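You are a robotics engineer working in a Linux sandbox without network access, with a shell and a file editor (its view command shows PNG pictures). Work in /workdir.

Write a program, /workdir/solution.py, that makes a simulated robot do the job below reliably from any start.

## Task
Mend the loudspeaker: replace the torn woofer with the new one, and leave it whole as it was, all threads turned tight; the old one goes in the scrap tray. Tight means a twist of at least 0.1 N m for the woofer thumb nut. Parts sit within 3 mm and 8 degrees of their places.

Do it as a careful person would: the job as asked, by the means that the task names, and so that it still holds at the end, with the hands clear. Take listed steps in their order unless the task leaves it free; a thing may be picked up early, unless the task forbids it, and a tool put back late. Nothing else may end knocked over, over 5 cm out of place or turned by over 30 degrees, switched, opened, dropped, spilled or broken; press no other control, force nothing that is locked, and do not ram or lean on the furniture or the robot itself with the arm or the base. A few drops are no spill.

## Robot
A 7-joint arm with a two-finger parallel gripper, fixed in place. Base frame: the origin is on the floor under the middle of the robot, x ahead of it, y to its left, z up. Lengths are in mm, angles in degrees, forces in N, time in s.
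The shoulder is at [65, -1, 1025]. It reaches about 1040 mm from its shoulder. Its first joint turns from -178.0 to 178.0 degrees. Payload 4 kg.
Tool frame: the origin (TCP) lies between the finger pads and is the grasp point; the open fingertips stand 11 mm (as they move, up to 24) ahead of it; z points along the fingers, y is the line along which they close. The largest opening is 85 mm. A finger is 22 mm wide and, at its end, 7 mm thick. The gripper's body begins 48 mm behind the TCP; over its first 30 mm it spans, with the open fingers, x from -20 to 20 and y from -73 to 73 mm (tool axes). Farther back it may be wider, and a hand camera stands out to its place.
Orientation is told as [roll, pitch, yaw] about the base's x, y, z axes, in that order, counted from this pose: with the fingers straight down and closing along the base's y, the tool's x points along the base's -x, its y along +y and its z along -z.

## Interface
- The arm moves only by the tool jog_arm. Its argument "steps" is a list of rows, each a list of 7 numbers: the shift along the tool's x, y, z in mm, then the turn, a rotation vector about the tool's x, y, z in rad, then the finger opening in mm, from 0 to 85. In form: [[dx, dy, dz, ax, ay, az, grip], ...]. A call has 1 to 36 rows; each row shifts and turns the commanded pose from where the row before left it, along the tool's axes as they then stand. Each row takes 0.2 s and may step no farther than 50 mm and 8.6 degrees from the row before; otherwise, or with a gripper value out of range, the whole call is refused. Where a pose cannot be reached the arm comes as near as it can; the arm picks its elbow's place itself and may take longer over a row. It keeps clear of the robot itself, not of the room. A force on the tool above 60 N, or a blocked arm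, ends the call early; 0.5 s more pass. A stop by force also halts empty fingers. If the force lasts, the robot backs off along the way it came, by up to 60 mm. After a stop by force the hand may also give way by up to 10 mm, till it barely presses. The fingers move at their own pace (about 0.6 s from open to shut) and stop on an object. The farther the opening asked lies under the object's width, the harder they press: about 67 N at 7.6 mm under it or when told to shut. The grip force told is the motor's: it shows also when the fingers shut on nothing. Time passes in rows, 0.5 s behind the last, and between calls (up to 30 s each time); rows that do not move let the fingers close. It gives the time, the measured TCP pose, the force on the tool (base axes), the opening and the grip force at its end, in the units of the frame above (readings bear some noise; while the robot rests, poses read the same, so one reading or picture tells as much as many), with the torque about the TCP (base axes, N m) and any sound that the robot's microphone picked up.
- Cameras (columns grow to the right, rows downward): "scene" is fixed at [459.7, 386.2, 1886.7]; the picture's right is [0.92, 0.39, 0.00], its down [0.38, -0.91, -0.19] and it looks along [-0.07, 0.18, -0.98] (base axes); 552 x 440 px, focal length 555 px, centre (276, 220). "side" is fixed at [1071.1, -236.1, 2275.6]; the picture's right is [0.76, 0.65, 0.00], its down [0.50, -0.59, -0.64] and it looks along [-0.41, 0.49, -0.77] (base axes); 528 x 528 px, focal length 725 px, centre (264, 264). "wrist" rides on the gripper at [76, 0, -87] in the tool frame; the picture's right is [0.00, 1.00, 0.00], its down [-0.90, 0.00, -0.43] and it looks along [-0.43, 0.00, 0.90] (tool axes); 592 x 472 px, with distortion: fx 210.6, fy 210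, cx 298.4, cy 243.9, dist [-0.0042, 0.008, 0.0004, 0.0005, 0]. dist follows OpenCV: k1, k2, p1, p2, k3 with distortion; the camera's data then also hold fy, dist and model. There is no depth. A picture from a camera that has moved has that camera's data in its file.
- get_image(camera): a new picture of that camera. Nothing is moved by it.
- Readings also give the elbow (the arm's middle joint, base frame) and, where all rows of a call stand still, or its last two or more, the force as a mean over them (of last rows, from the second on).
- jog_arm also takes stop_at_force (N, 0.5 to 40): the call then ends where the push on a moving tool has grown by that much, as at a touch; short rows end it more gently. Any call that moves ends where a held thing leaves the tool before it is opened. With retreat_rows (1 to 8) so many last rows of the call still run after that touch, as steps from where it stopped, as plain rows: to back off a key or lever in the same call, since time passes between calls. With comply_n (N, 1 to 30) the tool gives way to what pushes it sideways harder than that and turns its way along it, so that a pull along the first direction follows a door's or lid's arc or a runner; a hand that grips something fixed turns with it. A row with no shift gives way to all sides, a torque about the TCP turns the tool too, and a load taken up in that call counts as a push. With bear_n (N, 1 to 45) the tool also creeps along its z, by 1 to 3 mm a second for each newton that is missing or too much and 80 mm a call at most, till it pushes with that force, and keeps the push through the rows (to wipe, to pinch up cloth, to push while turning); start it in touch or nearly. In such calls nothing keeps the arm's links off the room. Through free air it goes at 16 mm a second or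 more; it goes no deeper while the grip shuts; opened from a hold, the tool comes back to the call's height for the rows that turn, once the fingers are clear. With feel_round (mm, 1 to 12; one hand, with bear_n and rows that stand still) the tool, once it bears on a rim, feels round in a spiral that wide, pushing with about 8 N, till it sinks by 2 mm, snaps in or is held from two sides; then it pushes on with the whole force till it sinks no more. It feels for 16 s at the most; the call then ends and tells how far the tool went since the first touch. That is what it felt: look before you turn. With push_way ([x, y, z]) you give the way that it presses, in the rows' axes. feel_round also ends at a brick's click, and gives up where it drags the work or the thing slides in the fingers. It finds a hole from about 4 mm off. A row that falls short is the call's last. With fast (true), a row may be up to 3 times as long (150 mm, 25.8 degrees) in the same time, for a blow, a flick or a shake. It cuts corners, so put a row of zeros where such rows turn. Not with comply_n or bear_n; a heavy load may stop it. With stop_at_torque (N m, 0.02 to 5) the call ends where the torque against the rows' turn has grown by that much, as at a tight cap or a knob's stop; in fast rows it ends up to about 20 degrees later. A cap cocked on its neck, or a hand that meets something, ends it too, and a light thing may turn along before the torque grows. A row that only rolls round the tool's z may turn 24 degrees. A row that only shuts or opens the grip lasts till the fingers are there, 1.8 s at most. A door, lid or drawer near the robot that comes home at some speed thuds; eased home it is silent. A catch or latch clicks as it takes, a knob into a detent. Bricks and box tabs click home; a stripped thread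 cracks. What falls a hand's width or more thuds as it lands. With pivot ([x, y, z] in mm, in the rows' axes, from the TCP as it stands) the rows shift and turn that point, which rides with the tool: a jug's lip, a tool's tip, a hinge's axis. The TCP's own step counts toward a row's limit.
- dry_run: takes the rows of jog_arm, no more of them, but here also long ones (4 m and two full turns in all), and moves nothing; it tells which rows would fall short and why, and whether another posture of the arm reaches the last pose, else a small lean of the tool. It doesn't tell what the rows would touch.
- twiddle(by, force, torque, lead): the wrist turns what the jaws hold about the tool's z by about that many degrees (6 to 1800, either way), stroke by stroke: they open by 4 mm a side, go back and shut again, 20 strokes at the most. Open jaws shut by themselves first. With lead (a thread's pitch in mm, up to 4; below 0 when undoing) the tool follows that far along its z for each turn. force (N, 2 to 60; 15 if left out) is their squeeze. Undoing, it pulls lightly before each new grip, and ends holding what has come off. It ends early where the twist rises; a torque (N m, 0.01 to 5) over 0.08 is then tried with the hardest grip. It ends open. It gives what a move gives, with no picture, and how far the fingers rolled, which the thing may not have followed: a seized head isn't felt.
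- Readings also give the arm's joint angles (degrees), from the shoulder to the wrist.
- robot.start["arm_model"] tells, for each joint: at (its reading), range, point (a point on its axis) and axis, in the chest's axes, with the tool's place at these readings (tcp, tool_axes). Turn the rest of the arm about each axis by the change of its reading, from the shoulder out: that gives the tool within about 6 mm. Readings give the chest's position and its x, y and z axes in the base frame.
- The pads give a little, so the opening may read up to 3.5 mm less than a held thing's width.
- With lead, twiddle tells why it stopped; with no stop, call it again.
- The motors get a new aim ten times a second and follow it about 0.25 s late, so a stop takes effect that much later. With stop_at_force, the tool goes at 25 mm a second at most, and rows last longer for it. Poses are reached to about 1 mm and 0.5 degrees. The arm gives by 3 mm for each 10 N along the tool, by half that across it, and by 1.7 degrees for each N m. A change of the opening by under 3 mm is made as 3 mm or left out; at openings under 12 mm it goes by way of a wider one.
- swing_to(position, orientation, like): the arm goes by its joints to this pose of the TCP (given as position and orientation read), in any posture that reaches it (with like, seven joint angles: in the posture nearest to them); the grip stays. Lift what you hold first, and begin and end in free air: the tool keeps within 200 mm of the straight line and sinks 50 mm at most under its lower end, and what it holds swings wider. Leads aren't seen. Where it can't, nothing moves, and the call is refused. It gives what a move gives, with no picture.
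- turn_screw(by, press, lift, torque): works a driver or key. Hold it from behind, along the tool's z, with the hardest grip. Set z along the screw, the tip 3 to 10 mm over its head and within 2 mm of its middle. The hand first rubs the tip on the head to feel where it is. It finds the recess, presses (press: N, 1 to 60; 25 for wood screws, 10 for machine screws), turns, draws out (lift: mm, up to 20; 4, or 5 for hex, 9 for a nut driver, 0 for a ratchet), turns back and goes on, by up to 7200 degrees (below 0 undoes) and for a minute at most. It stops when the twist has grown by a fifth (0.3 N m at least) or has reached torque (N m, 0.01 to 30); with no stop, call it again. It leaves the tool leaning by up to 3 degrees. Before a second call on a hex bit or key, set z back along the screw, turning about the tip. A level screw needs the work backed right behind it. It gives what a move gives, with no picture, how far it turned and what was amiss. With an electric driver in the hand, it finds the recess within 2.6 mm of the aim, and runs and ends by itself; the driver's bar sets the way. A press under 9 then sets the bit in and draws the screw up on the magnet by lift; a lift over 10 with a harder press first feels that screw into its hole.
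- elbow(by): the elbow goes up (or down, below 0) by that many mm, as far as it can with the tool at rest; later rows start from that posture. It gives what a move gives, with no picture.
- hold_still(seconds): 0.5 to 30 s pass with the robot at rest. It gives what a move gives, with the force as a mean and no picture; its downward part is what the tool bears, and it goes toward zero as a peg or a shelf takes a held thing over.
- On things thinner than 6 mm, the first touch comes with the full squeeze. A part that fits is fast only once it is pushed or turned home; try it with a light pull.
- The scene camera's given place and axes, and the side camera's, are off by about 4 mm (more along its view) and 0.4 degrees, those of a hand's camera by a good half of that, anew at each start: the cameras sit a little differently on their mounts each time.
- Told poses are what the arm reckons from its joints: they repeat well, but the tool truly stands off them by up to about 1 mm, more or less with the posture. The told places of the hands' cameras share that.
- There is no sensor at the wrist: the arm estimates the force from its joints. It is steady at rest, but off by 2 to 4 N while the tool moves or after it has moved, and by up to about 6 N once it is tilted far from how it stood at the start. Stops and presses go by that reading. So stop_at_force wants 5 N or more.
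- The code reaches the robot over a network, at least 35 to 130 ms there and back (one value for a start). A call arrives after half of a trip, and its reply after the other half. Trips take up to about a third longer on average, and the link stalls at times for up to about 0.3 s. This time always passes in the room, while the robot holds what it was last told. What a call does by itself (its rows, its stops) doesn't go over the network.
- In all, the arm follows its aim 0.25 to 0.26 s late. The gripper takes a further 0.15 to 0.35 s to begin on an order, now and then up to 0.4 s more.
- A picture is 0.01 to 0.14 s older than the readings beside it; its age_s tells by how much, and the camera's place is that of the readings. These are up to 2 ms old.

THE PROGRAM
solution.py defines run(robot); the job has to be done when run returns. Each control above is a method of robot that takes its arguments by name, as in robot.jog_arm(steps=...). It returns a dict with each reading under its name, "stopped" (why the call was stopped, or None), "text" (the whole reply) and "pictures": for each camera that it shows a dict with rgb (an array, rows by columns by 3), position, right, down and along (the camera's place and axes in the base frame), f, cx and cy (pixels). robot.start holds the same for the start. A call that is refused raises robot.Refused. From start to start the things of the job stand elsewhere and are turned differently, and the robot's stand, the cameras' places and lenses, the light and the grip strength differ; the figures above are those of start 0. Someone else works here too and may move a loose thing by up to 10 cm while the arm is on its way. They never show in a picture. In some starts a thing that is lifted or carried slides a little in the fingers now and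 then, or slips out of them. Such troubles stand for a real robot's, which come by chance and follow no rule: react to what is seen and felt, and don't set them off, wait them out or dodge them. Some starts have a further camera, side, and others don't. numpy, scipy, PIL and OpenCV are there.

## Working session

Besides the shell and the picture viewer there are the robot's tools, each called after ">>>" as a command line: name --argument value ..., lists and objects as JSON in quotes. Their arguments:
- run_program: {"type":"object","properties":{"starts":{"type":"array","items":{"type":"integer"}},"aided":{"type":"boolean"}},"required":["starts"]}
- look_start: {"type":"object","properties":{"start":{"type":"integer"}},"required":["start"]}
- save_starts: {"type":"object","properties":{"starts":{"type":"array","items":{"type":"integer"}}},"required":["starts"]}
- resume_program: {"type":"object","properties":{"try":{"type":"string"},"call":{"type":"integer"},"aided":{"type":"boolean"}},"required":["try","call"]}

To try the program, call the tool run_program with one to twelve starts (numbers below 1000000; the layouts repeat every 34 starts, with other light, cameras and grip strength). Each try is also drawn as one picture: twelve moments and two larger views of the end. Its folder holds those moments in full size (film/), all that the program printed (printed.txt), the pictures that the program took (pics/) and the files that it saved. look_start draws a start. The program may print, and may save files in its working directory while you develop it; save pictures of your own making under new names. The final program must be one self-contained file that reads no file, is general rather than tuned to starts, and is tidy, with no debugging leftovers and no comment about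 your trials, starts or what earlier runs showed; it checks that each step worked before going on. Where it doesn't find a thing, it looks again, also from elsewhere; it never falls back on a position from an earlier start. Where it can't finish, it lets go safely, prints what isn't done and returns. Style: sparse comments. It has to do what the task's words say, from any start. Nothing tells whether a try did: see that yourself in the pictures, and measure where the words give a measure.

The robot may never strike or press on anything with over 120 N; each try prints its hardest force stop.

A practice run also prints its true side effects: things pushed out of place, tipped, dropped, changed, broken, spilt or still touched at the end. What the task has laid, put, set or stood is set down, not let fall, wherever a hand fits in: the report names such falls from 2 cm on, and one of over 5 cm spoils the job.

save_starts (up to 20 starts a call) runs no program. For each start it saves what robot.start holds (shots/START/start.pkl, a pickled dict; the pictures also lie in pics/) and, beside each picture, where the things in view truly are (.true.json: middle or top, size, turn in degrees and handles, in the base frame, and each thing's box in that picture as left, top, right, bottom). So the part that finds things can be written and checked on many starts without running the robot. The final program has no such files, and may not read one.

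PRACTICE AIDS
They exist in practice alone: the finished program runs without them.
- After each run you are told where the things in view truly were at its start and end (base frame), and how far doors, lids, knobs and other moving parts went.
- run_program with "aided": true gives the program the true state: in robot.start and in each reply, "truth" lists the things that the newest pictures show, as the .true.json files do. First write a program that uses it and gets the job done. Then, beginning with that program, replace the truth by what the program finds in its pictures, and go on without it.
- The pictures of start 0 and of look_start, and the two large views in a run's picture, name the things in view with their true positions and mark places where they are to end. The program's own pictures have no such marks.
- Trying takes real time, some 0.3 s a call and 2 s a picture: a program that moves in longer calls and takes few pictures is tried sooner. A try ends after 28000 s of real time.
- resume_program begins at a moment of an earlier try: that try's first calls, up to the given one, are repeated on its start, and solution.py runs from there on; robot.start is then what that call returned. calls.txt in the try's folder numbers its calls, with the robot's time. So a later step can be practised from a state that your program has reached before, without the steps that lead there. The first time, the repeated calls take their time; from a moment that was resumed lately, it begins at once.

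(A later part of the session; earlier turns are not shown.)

View /workdir/m1.png

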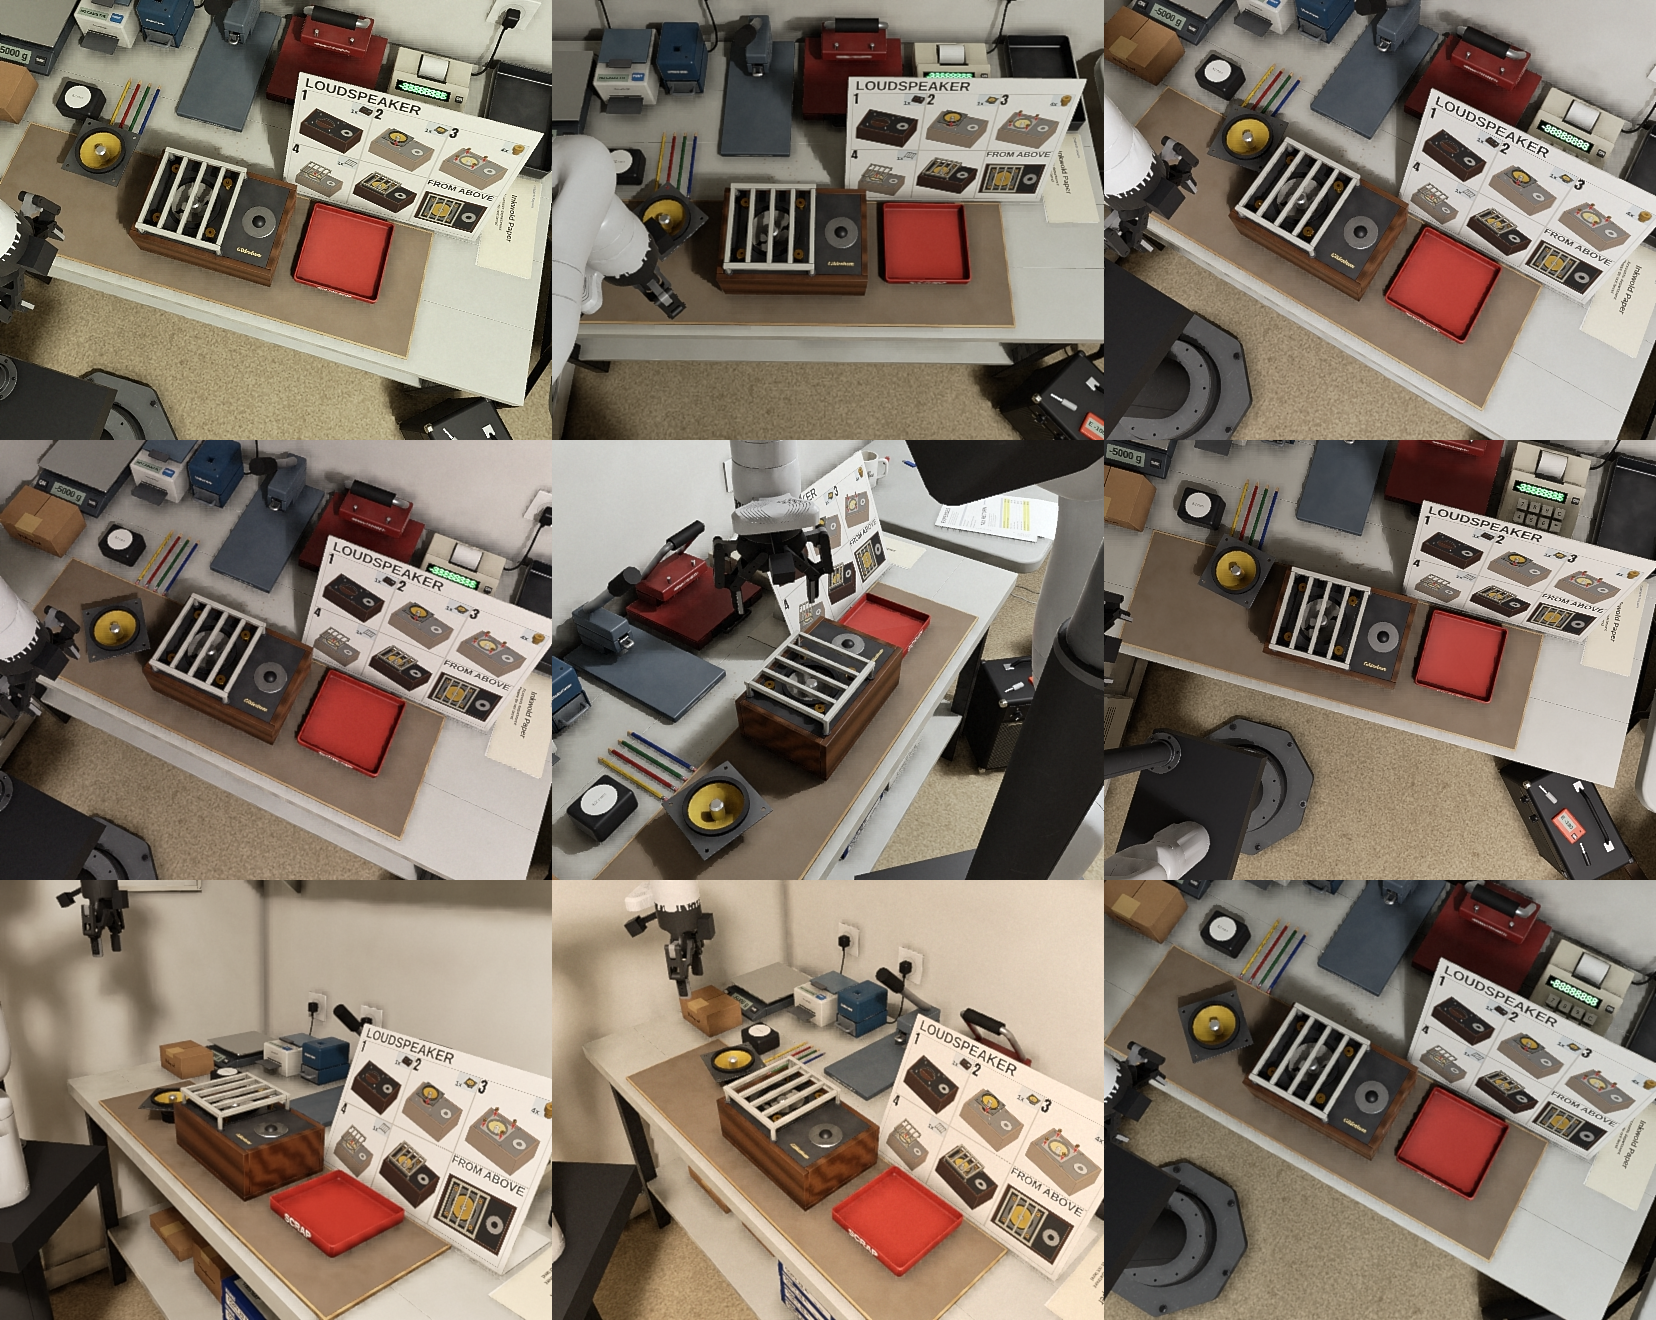

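View /workdir/m2.png

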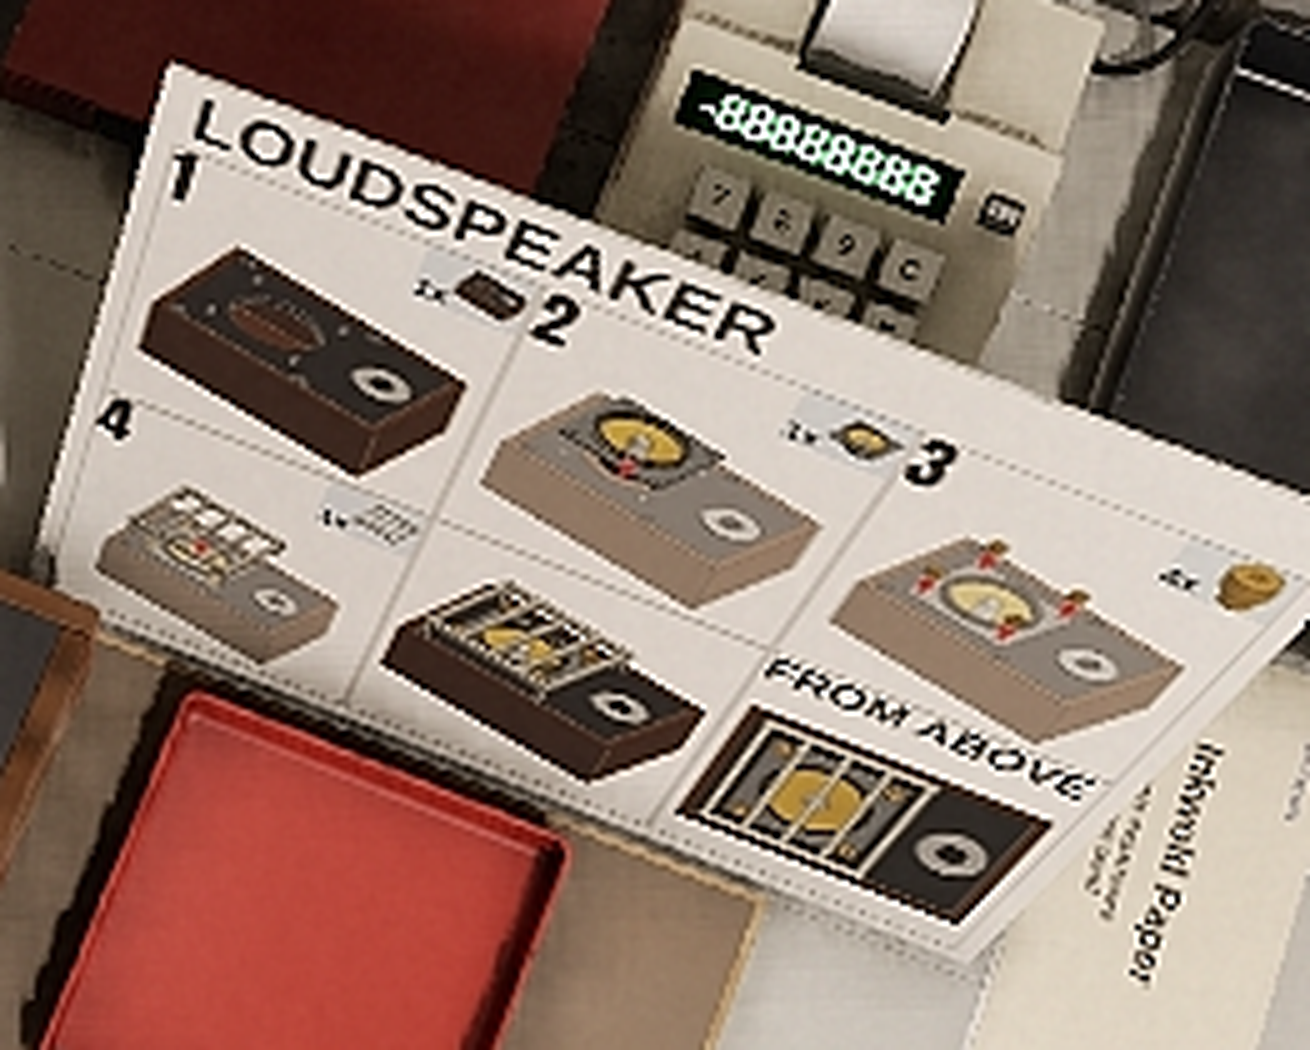

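```bash
cd /workdir; mkdir -p dev; cat > dev/base.py <<'E'
import numpy as np, cv2, pickle, time
from scipy.spatial.transform import Rotation as Rot
np.set_printoptions(suppress=True, precision=2, linewidth=160)
R0 = np.diag([-1.0, 1.0, -1.0])

def rot_of(rpy):
    return Rot.from_euler('xyz', rpy, degrees=True).as_matrix() @ R0

def rpy_of(R):
    return Rot.from_matrix(R @ R0).as_euler('xyz', degrees=True)

class Arm:
    def __init__(s, robot):
        s.r = robot; s.take(robot.start); s.grip = 85.0; s.n = 0
    def take(s, rep):
        s.last = rep; s.p = np.array(rep['position'], float); s.R = rot_of(rep['orientation'])
        return rep
    def show(s, tag=''):
        l = s.last
        print(tag, 't', l['time_s'], 'p', l['position'], l['orientation'], 'F', l['force'], 'T', l['ft_torque'], 'gap', l['finger_gap'], l['finger_force'], 'stop', l['stopped'])
    def rows(s, p, R, grip, step=45.0):
        d = np.asarray(p, float) - s.p
        w = Rot.from_matrix(s.R.T @ R).as_rotvec()
        n = int(max(1, np.ceil(np.linalg.norm(d) / step), np.ceil(np.degrees(np.linalg.norm(w)) / 8.0)))
        out = []
        for i in range(n):
            Ri = s.R @ Rot.from_rotvec(w * i / n).as_matrix()
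            out.append([*map(float, Ri.T @ d / n), *map(float, w / n), float(grip)])
        return out
    def go(s, p, R=None, grip=None, step=45.0, **kw):
        R = s.R if R is None else R
        if grip is not None: s.grip = grip
        rows = s.rows(p, R, s.grip, step)
        for i in range(0, len(rows), 36):
            s.take(s.r.jog_arm(steps=rows[i:i + 36], **kw))
        return s.last
    def fingers(s, g):
        s.grip = g
        return s.take(s.r.jog_arm(steps=[[0, 0, 0, 0, 0, 0, float(g)]]))
    def pic(s, name, cam='wrist'):
        rep = s.r.get_image(camera=cam)
        p = dict(rep['pictures'][cam]); p['tcp'] = s.p.copy(); p['R'] = s.R.copy(); p['truth'] = rep.get('truth')
        pickle.dump(p, open(name + '.pkl', 'wb'))
        cv2.imwrite(name + '.png', p['rgb'][..., ::-1])
        return p
E
cat dev/base.py > solution.py; cat >> solution.py <<'E'

def run(robot):
    a = Arm(robot)
    print(robot.start['truth'])
    print([x for x in dir(robot) if not x.startswith('_')])
    c = np.array([225, 585, 0.0])
    def at(x, y, z, yaw, pitch=0, name=None):
        R = Rot.from_euler('z', yaw, degrees=True).as_matrix() @ Rot.from_euler('y', pitch, degrees=True).as_matrix() @ R0
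        rep = a.go(c + [x, y, z], R)
        a.show(name); print('   ', rep['joint angles'], list(rep['pictures']))
        if name: a.pic(name)
    at(0, -100, 1100, 90, 0, 'a')
    print(a.last['text'])
    at(0, 0, 1000, 90, 0, 'b')
    at(0, 0, 940, 90, 0, 'c')
    at(0, 40, 950, 90, 25, 'd')
    at(0, -130, 930, 90, 0, 'e')
    at(0, -140, 900, 90, -25, 'f')
    at(0, -140, 1000, 90, 0)
    at(-231, 21, 1000, 90, 0)
    at(-231, 21, 870, 90, 0, 'g')
    at(-231, -60, 850, 90, -25, 'h')
    at(-231, -80, 810, 90, -40, 'i')
    at(-231, -80, 1000, 90, 0)
E
```

```text
(no output)
```

>>> run_program --starts '[0]' --aided true

```text
start 0: the program ran to its end; ended at 23 s after 21 calls; force stops 0; side effects: none; picture: runs/003_start0/film.png
truly, at the start (base frame, mm): new woofer middle [-6.0, 606.0, 790.0], turned 73.0 degrees; woofer thumb nut middle [173.0, 533.0, 872.0], turned 0.0 degrees; woofer thumb nut middle [173.0, 637.0, 872.0], turned 0.0 degrees; woofer thumb nut middle [277.0, 533.0, 872.0], turned 0.0 degrees; woofer thumb nut middle [277.0, 637.0, 872.0], turned 0.0 degrees; speaker guard middle [225.0, 585.0, 878.0], turned 0.0 degrees; torn woofer middle [225.0, 585.0, 840.0], turned 0.0 degrees; scrap tray top [530.0, 600.0, 763.0], turned 0.0 degrees; loudspeaker middle [265.0, 585.0, 816.0], turned 0.0 degrees; repair board middle [240.0, 565.0, 754.0], turned 0.0 degrees
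truly, at the end (base frame, mm): new woofer middle [-6.0, 606.0, 790.0], turned 73.0 degrees; woofer thumb nut middle [173.0, 533.0, 872.0], turned 0.0 degrees; woofer thumb nut middle [173.0, 637.0, 872.0], turned 0.0 degrees; woofer thumb nut middle [277.0, 533.0, 872.0], turned 0.0 degrees; woofer thumb nut middle [277.0, 637.0, 872.0], turned 0.0 degrees; speaker guard middle [225.0, 585.0, 878.0], turned 0.0 degrees; torn woofer middle [225.0, 585.0, 840.0], turned 0.0 degrees; scrap tray top [530.0, 600.0, 763.0], turned 0.0 degrees; loudspeaker middle [265.0, 585.0, 816.0], turned 0.0 degrees; repair board middle [240.0, 565.0, 754.0], turned 0.0 degrees; label cassette middle [-120.0, 770.0, 774.0], turned 0.0 degrees; pencil middle [1.0, 790.0, 753.0], turned 0.0 degrees; pencil middle [-23.0, 790.0, 753.0], turned 0.0 degrees; pencil middle [25.0, 790.0, 753.0], turned 0.0 degrees; pencil middle [-47.0, 790.0, 753.0], turned 0.0 degrees; parcel middle [-320.0, 742.0, 785.0], turned 0.0 degrees
truly, parts that move: heavy stapler lever turns from 0 (shut) to 32 (open) degrees: -0 at the start, -0 to -0 on the way, -0 at the end; label printer print key slides from 0 (shut) to 3 (open) mm: -0 at the start, -0 to -0 on the way, -0 at the end
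 'tilt': 0, 'foot_top_z': [750.0, 759.0]}]
['Refused', 'start']
a t 3.4 p [225.9, 485.4, 1100.2] [-0.1, 0.1, 89.9] F [-0.5, -0.6, -0.4] T [0.11, -0.04, 0.03] gap 85.3 0.0 stop None
    [44.3, 39.8, -63.9, 57.7, 35.8, 100.1, 175.2] []
time_s: 3.4
position: [225.9, 485.4, 1100.2]
orientation: [-0.1, 0.1, 89.9]
force: [-0.5, -0.6, -0.4]
ft_torque: [0.11, -0.04, 0.03]
finger_gap: 85.3
finger_force: 0.0
joint angles: [44.3, 39.8, -63.9, 57.7, 35.8, 100.1, 175.2]
elbow: [256.1, 178.0, 1352.1]
joints allow a turn about the tool's z of: [360.0, 0.0]
chest position: [-0.0, -0.1, 1024.8]
chest axes: [[1.0, 0.0, 0.0], [0.0, 1.0, 0.0], [0.0, 0.0, 1.0]]
b t 5.0 p [223.4, 585.0, 1000.1] [0.1, -0.1, 89.9] F [0.2, 0.4, -0.2] T [-0.26, -0.03, 0.18] gap 85.3 0.0 stop None
    [56.0, 53.4, -57.2, 47.6, 42.6, 94.5, 175.3] []
c t 6.1 p [226.0, 585.5, 940.0] [0.1, 0.1, 90.3] F [0.2, 0.5, 0.3] T [-0.09, 0.0, 0.16] gap 85.3 0.1 stop None
    [53.9, 56.0, -56.2, 55.4, 43.6, 86.5, 173.2] []
d t 8.1 p [224.2, 599.7, 944.2] [0.1, 9.7, 90.2] F [0.2, 0.5, -0.3] T [-0.04, -0.06, 0.21] gap 85.3 0.1 stop None
    [63.7, 73.7, -96.7, 29.6, 86.6, 117.1, 175.2] []
e t 10.6 p [225.2, 456.3, 930.4] [0.0, 0.1, 90.0] F [-0.7, -0.7, 0.2] T [0.08, -0.17, 0.16] gap 85.3 0.1 stop None
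    [32.4, 68.4, -98.4, 87.0, 68.5, 99.0, 147.2] []
f t 12.1 p [224.9, 445.1, 900.3] [-0.3, -24.8, 89.9] F [0.0, 0.0, 0.0] T [-0.16, 0.09, -0.29] gap 85.3 0.1 stop None
    [16.1, 73.5, -104.1, 116.8, 87.1, 77.7, 132.7] []
None t 14.4 p [225.5, 443.3, 999.4] [0.1, -0.3, 89.9] F [0.7, 0.7, -0.2] T [-0.04, 0.09, 0.04] gap 85.3 0.0 stop None
    [31.4, 62.1, -101.9, 82.4, 63.1, 103.8, 149.7] []
None t 16.4 p [-6.2, 605.9, 999.7] [-0.1, 0.3, 89.8] F [0.7, -0.3, 0.4] T [-0.03, 0.06, 0.06] gap 85.3 0.1 stop None
    [75.7, 63.8, -87.4, 46.0, 68.7, 106.4, 145.7] []
g t 17.6 p [-6.5, 606.8, 870.5] [0.0, -0.3, 90.3] F [1.1, 0.4, 0.7] T [-0.12, -0.05, 0.19] gap 85.3 0.0 stop None
    [70.4, 73.3, -85.5, 61.7, 73.3, 93.8, 138.3] []
h t 19.3 p [-6.0, 524.6, 850.1] [0.2, -24.9, 89.8] F [-0.2, 1.0, 0.4] T [-0.1, -0.04, -0.14] gap 85.3 0.0 stop None
    [54.9, 67.3, -85.1, 111.8, 95.5, 71.6, 99.5] []
i t 20.5 p [-6.0, 504.5, 809.5] [-0.3, -39.9, 90.6] F [-1.1, 0.3, 0.1] T [-0.18, -0.02, -0.16] gap 85.3 0.1 stop None
    [57.2, 70.1, -73.8, 130.6, 126.3, 73.3, 71.2] []
None t 22.7 p [-5.9, 505.5, 1000.8] [0.1, 0.0, 89.8] F [0.2, 0.3, -0.7] T [0.17, 0.01, 0.15] gap 85.3 0.2 stop None
    [62.6, 57.5, -90.5, 74.1, 58.5, 98.8, 130.5] []
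```

```bash
cd /workdir; ls runs/003_start0 runs/003_start0/*/ | head -80; cat runs/003_start0/calls.txt | head -30; cat > dev/mont.py <<'E'
import sys
from PIL import Image
out=sys.argv[1]; cols=int(sys.argv[2]); sc=float(sys.argv[3]); fs=sys.argv[4:]
ims=[Image.open(f).convert('RGB') for f in fs]
ims=[i.resize((int(i.width*sc),int(i.height*sc)),Image.LANCZOS) for i in ims]
w=max(i.width for i in ims); h=max(i.height for i in ims)
W=Image.new('RGB',(w*cols,h*((len(ims)+cols-1)//cols)))
for k,i in enumerate(ims): W.paste(i,((k%cols)*w,(k//cols)*h))
W.save(out)
E
cd runs/003_start0; python3 ../../dev/mont.py /workdir/m1.png 2 1.5 a.png b.png c.png e.png; python3 ../../dev/mont.py /workdir/m2.png 2 1.5 f.png g.png h.png i.png
```

```text
runs/003_start0:
a.pkl
a.png
b.pkl
b.png
c.pkl
c.png
calls.txt
d.pkl
d.png
e.pkl
e.png
f.pkl
f.png
film
film.png
g.pkl
g.png
h.pkl
h.png
i.pkl
i.png
pics
printed.txt
solution.py

runs/003_start0/film/:
00_0s.png
01_0s.png
02_5s.png
03_5s.png
04_11s.png
05_11s.png
06_16s.png
07_16s.png
08_23s.png
09_23s.png
10_23s.png
11_23s.png

runs/003_start0/pics/:
000_scene.json
000_scene.png
000_side.json
000_side.png
000_wrist.json
000_wrist.png
002_wrist.json
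002_wrist.png
005_wrist.json
005_wrist.png
007_wrist.json
007_wrist.png
009_wrist.json
009_wrist.png
012_wrist.json
012_wrist.png
014_wrist.json
014_wrist.png
019_wrist.json
019_wrist.png
021_wrist.json
021_wrist.png
023_wrist.json
023_wrist.png
1 3.4 s jog_arm
2 3.5 s get_image
3 5.0 s jog_arm
4 5.1 s get_image
5 6.1 s jog_arm
6 6.2 s get_image
7 8.1 s jog_arm
8 8.2 s get_image
9 10.6 s jog_arm
10 10.7 s get_image
11 12.1 s jog_arm
12 12.2 s get_image
13 14.4 s jog_arm
14 16.4 s jog_arm
15 17.6 s jog_arm
16 17.6 s get_image
17 19.3 s jog_arm
18 19.4 s get_image
19 20.5 s jog_arm
20 20.6 s get_image
21 22.7 s jog_arm
```

View /workdir/m1.png

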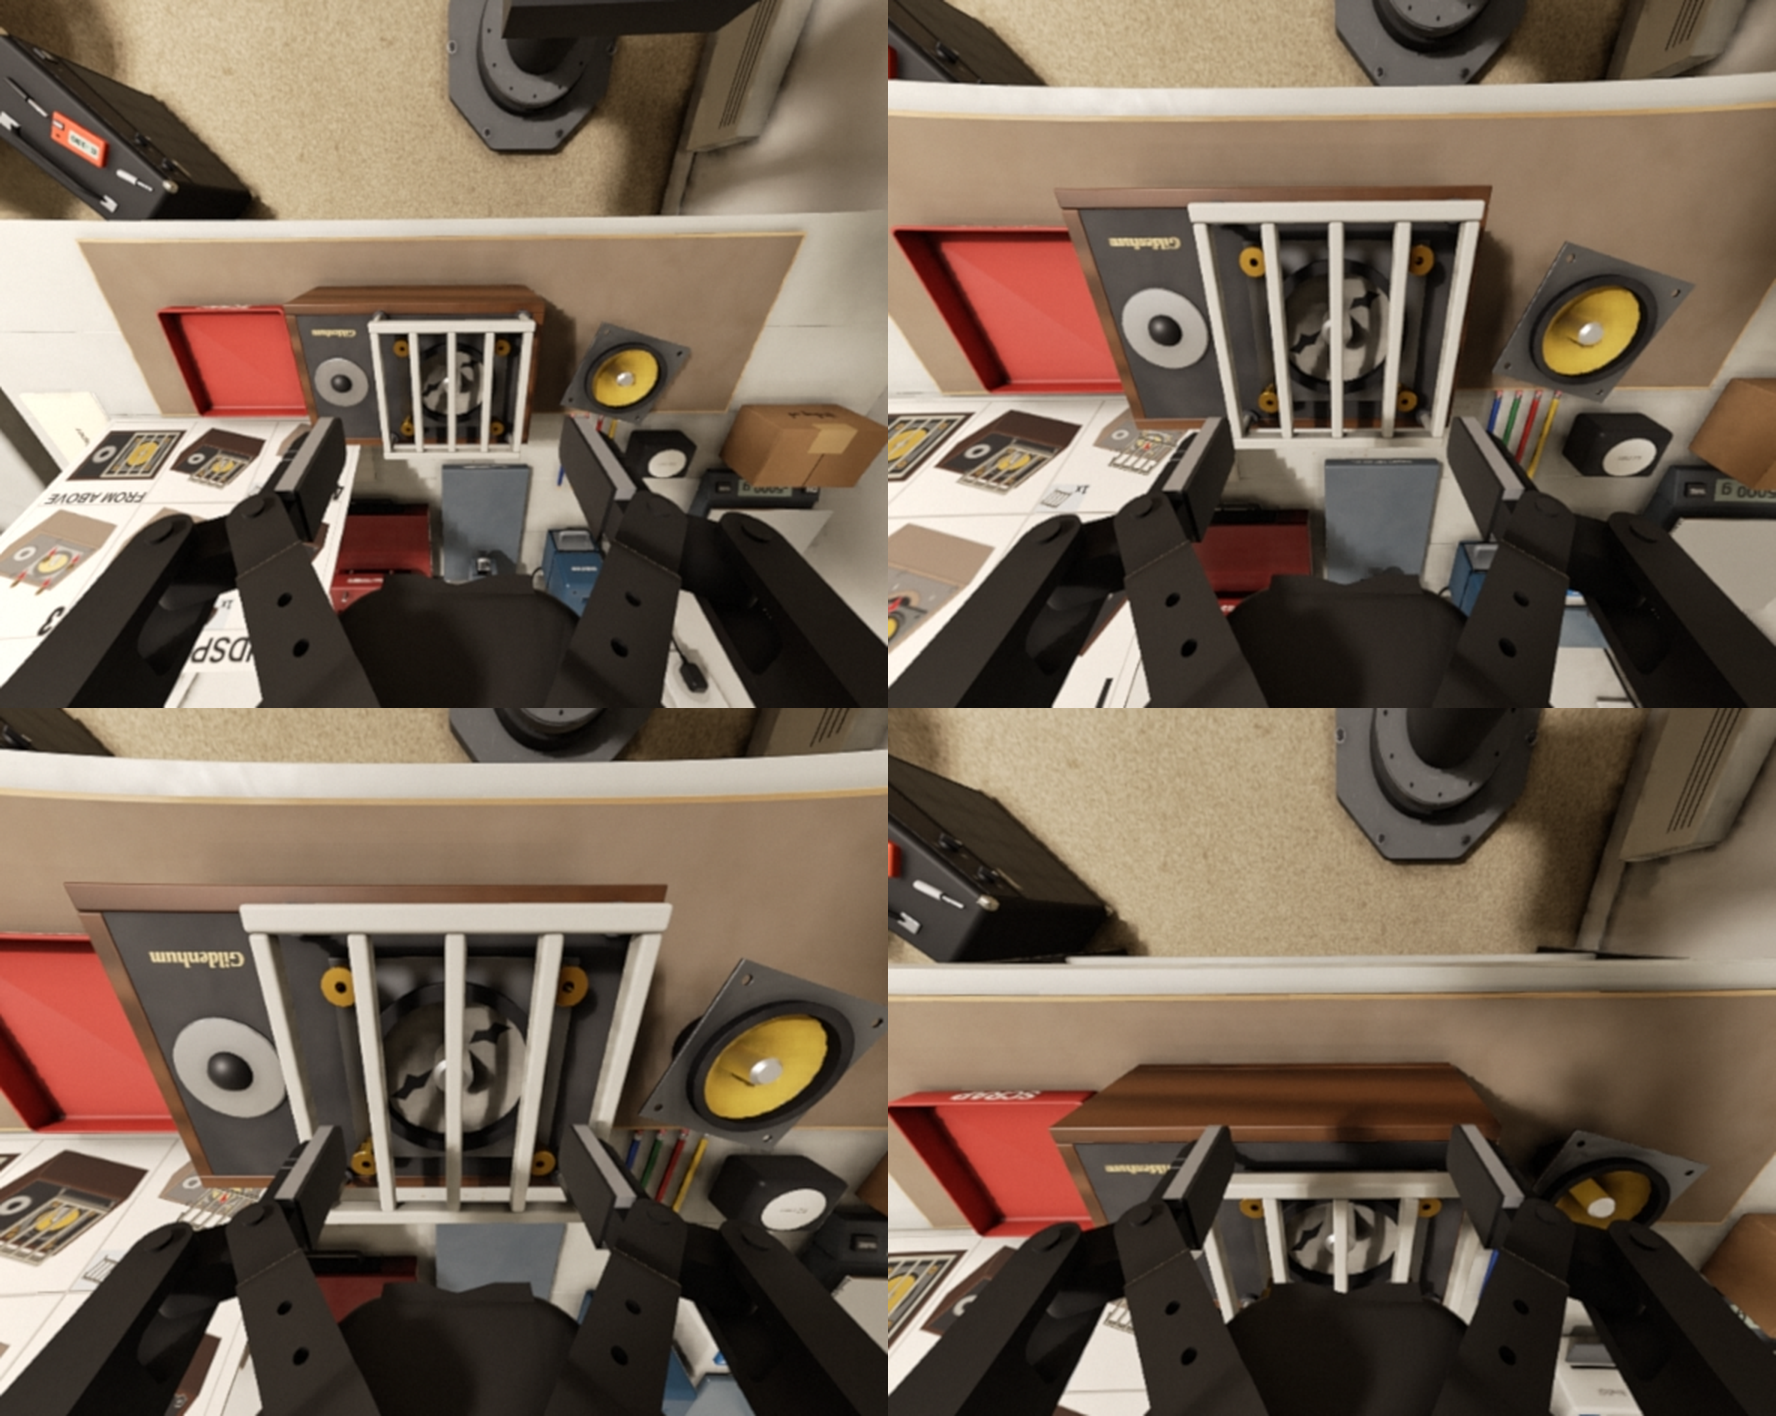

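View /workdir/m2.png

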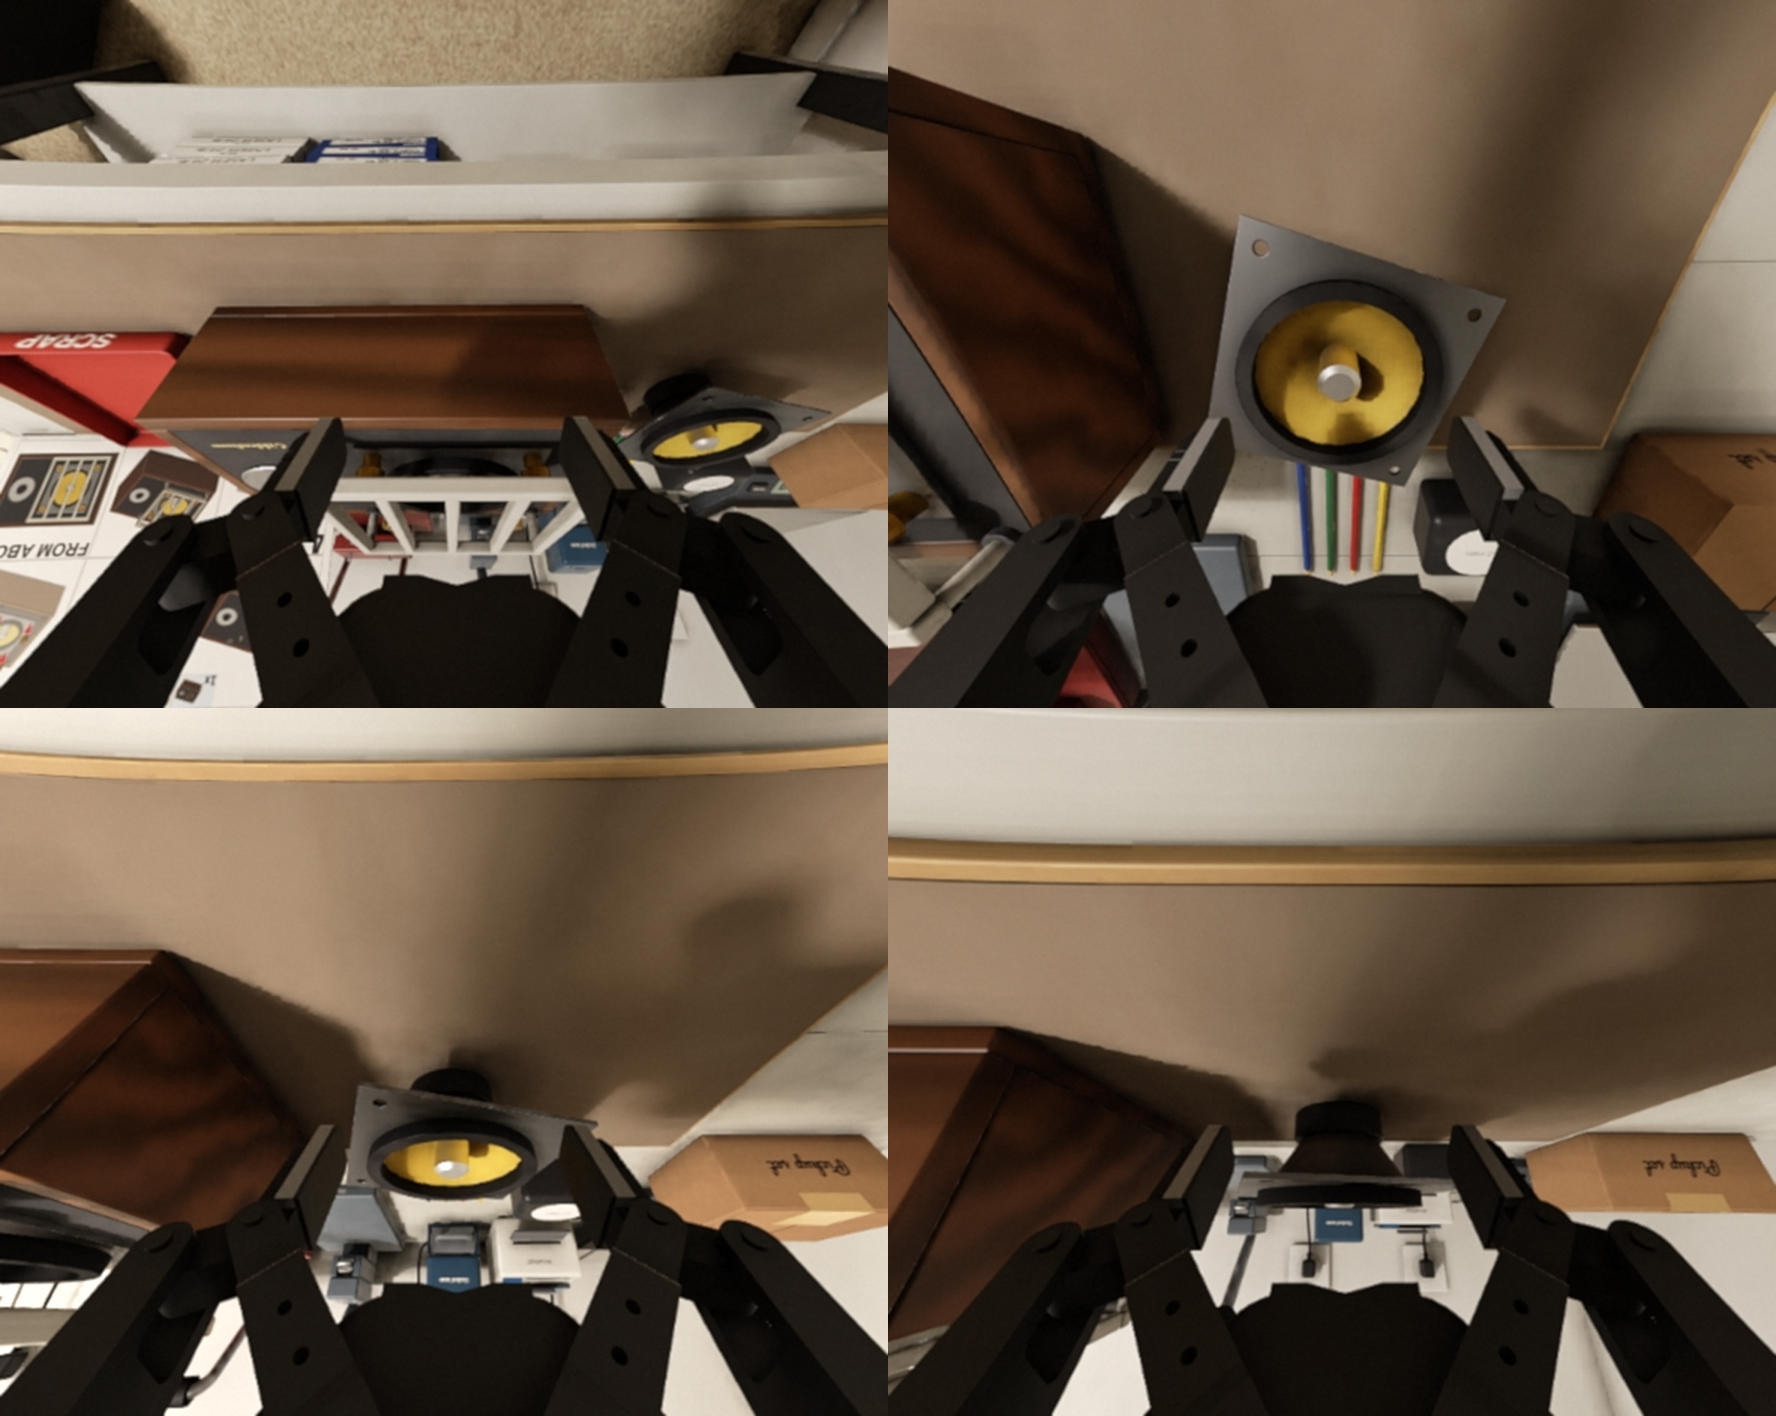

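```bash
cd /workdir; cat > dev/vis.py <<'E'
import numpy as np, cv2, pickle, json
np.set_printoptions(suppress=True, precision=2, linewidth=160)
def project(c, P):
    d = np.asarray(P, float) - c['position']
    z = d @ c['along']; x = d @ c['right'] / z; y = d @ c['down'] / z
    if 'dist' in c:
        k1, k2, p1, p2, k3 = c['dist']; r = x*x + y*y
        g = 1 + r*(k1 + r*(k2 + r*k3))
        x, y = x*g + 2*p1*x*y + p2*(r + 2*x*x), y*g + p1*(r + 2*y*y) + 2*p2*x*y
    return np.stack([c['f']*x + c['cx'], c.get('fy', c['f'])*y + c['cy']], -1)
def ortho(c, ctr, z, half, res, yaw=0):
    g = np.arange(-half, half + 1e-6, res); X, Y = np.meshgrid(g, -g)
    a = np.radians(yaw)
    P = np.stack([ctr[0] + X*np.cos(a) - Y*np.sin(a), ctr[1] + X*np.sin(a) + Y*np.cos(a), np.full_like(X, z)], -1)
    uv = project(c, P).astype(np.float32)
    return cv2.remap(c['rgb'], uv[..., 0], uv[..., 1], cv2.INTER_CUBIC)
def grid(im, half, res, step=10):
    im = im.copy(); n = im.shape[0]
    o = im.copy()
    for v in np.arange(-(half//step)*step, half+1, step):
        i = int(round((v + half)/res))
        cv2.line(o, (i, 0), (i, n), (0, 255, 255), 1); cv2.line(o, (0, i), (n, i), (0, 255, 255), 1)
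        cv2.putText(im, str(int(v)), (i+1, 10), 0, .35, (255, 255, 0)); cv2.putText(im, str(int(-v)), (0, i-1), 0, .35, (255, 255, 0))
    return cv2.addWeighted(im, .8, o, .2, 0)
def load(f): return pickle.load(open(f, 'rb'))
def loadpng(f):
    c = json.load(open(f[:-4] + '.json'))
    for k in ('position', 'right', 'down', 'along', 'dist'):
        if k in c: c[k] = np.array(c[k], float)
    c['rgb'] = cv2.imread(f)[..., ::-1].copy(); return c
def save(f, im): cv2.imwrite(f, im[..., ::-1])
E
python3 - <<'E'
import sys; sys.path.insert(0,'dev')
from vis import *
c=load('runs/003_start0/c.pkl'); g=load('runs/003_start0/g.pkl'); b=load('runs/003_start0/b.pkl')
print({k:v for k,v in c.items() if k not in('rgb','truth')})
A=grid(ortho(c,(225,585),897,100,.25),100,.25); B=grid(ortho(b,(225,585),882,100,.25),100,.25)
C=grid(ortho(g,(-6,606),812,100,.25,73),100,.25); D=grid(ortho(g,(-6,606),821,100,.25,73),100,.25)
save('m1.png',np.vstack([np.hstack([A,B]),np.hstack([C,D])]))
E
```

```text
{'position': array([ 226.8,  509.5, 1027.3]), 'right': array([-1., -0.,  0.]), 'down': array([-0.  ,  0.9 ,  0.43]), 'along': array([-0.  ,  0.43, -0.9 ]), 'f': 210.6, 'cx': 298.4, 'cy': 243.9, 'fy': 210.0, 'dist': array([-0.  ,  0.01,  0.  ,  0.  ,  0.  ]), 'model': 'radial', 'age_s': 0.039, 'tcp': array([226. , 585.5, 940. ]), 'R': array([[ 0.01, -1.  , -0.  ],
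       [-1.  , -0.01, -0.  ],
       [ 0.  ,  0.  , -1.  ]])}
```

View /workdir/m1.png

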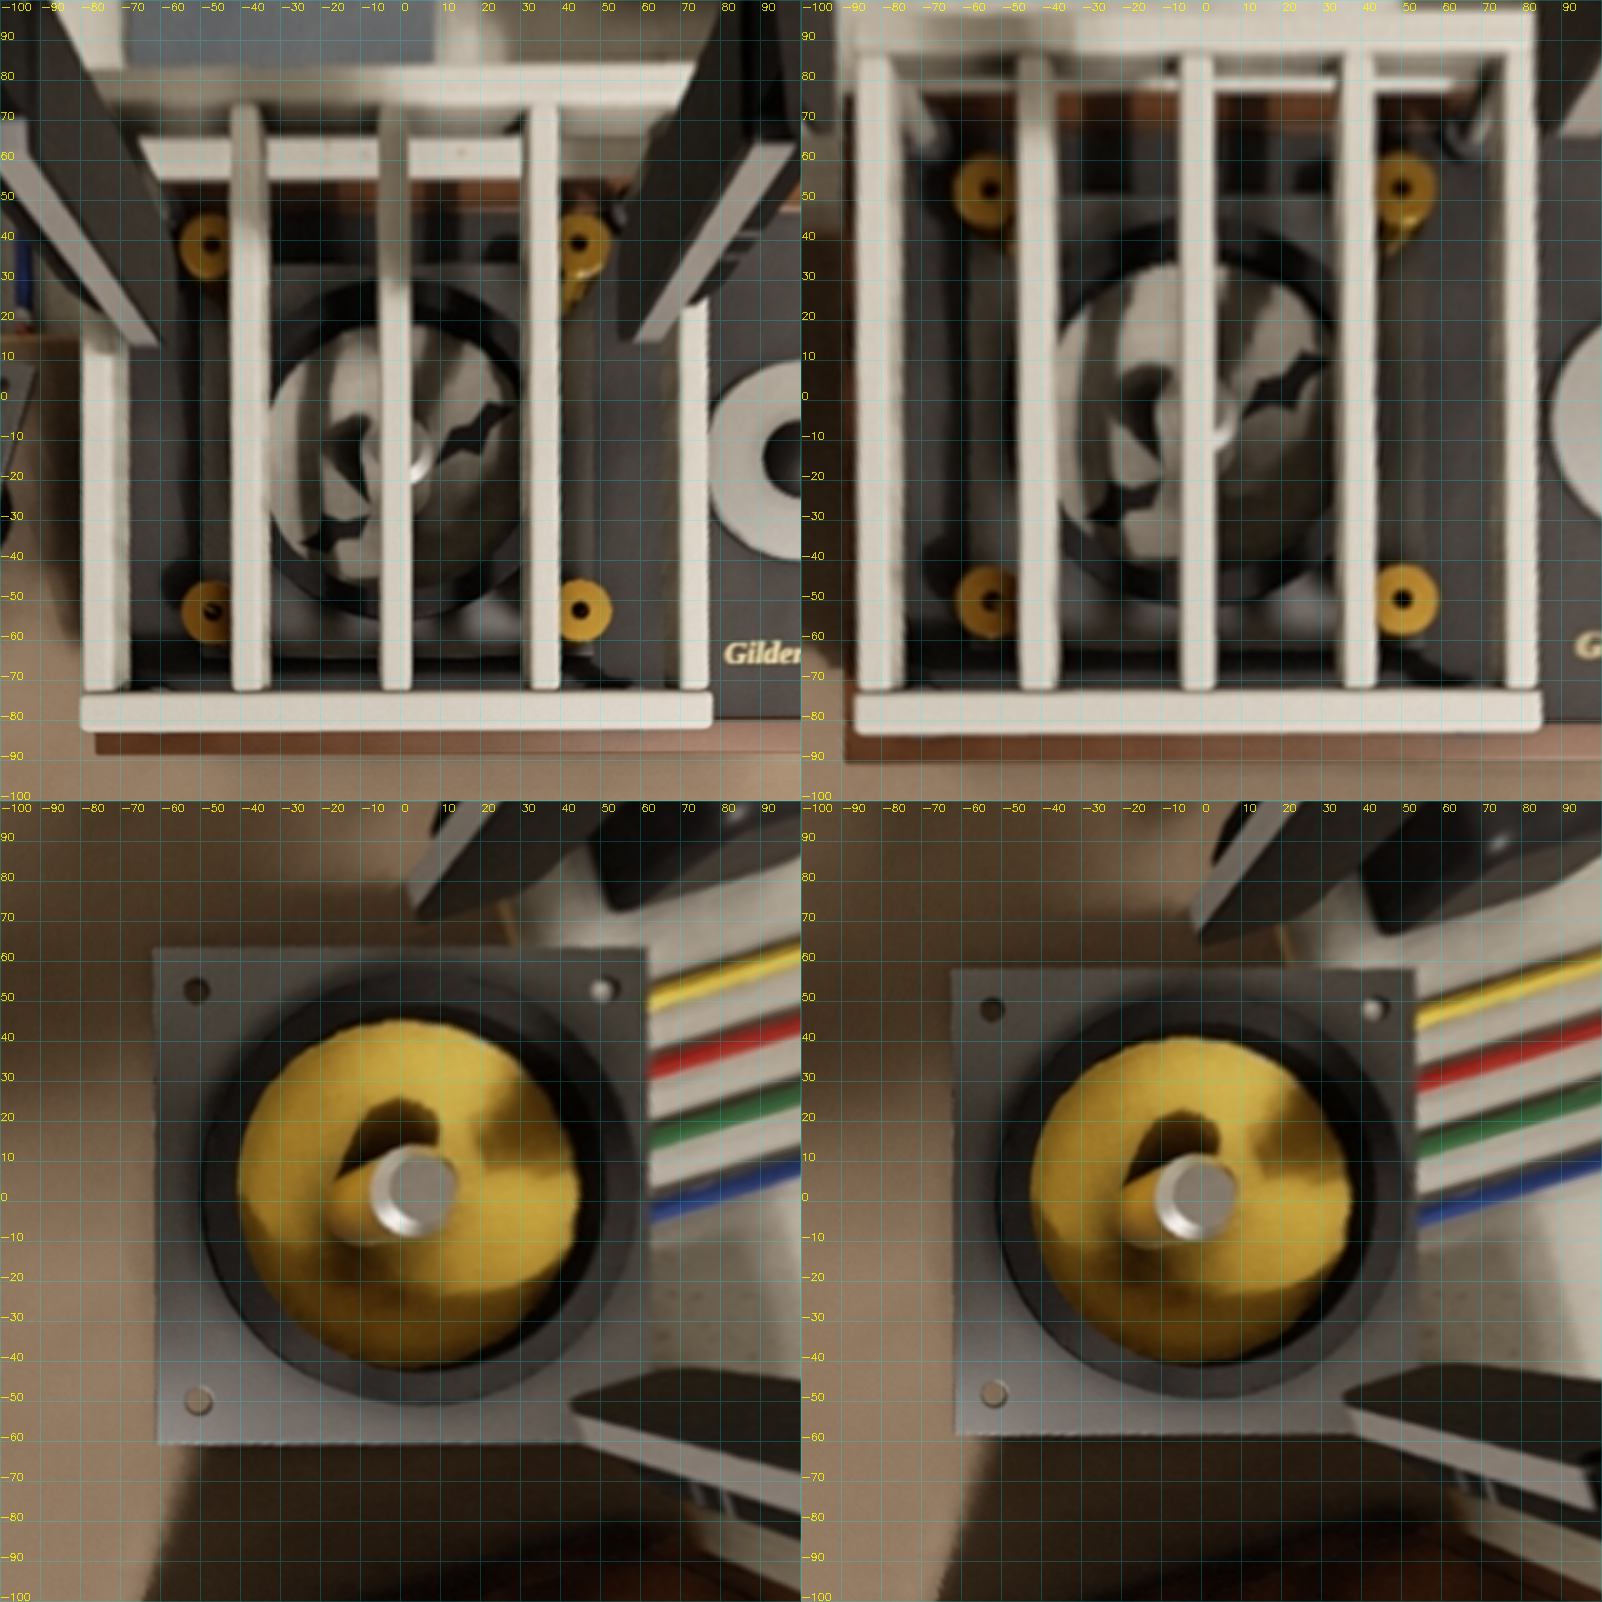

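```bash
cd /workdir; cat dev/base.py > solution.py; cat >> solution.py <<'E'

def run(robot):
    a = Arm(robot)
    c = np.array([225, 585, 0.0])
    def Ry(yaw, pitch=0): return Rot.from_euler('z', yaw, degrees=True).as_matrix() @ Rot.from_euler('y', pitch, degrees=True).as_matrix() @ R0
    def at(x, y, z, yaw, pitch=0, name=None, **kw):
        rep = a.go(c + [x, y, z], Ry(yaw, pitch), **kw)
        a.show(name); print('   ', rep['joint angles'])
        if name: a.pic(name)
    def raw(rows, **kw):
        a.take(robot.jog_arm(steps=rows, **kw)); a.show('raw')
    at(0, 0, 1100, -90, 0, 'a')
    at(-400, -50, 1100, -90, 0, 'left')
    at(0, 0, 1000, -90, 0, 'b', grip=24)
    z = [0, 0, 0, 0, 0, 0, 24]
    raw([z]); raw([z] * 5); raw([z])
    for i in range(4): raw([[0.3, 0, 0, 0, 0, 0, 24]])
    for i in range(4): raw([[0, 0.3, 0, 0, 0, 0, 24]])
    for i in range(4): raw([[0, -0.3, 0, 0, 0, 0, 24]])
    raw([[30, 0, 0, 0, 0, 0, 24]]); raw([[-30, 0, 0, 0, 0, 0, 24]]); raw([[0, 30, 0, 0, 0, 0, 24]]); raw([[0, -30, 0, 0, 0, 0, 24]])
    at(0, 0, 940, -90, 0)
    at(0, 0, 930, -90, 0, 'c')
    at(0, 0, 904, -90, 0, 'd', stop_at_force=8)
    a.fingers(0); a.show('grip'); print(a.last['text'])
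    a.pic('e')
    for i in range(12):
        raw([[0, 0, -2, 0, 0, 0, 0]]); 
        if len(a.last['text'].split('\n')) > 12: print(a.last['text'])
    a.pic('f')
    raw([[0, 0, -30, 0, 0, 0, 0]])
    a.pic('g'); a.pic('side', 'side')
    print(a.take(robot.hold_still(seconds=1))['text'])
E
```

```text
(no output)
```

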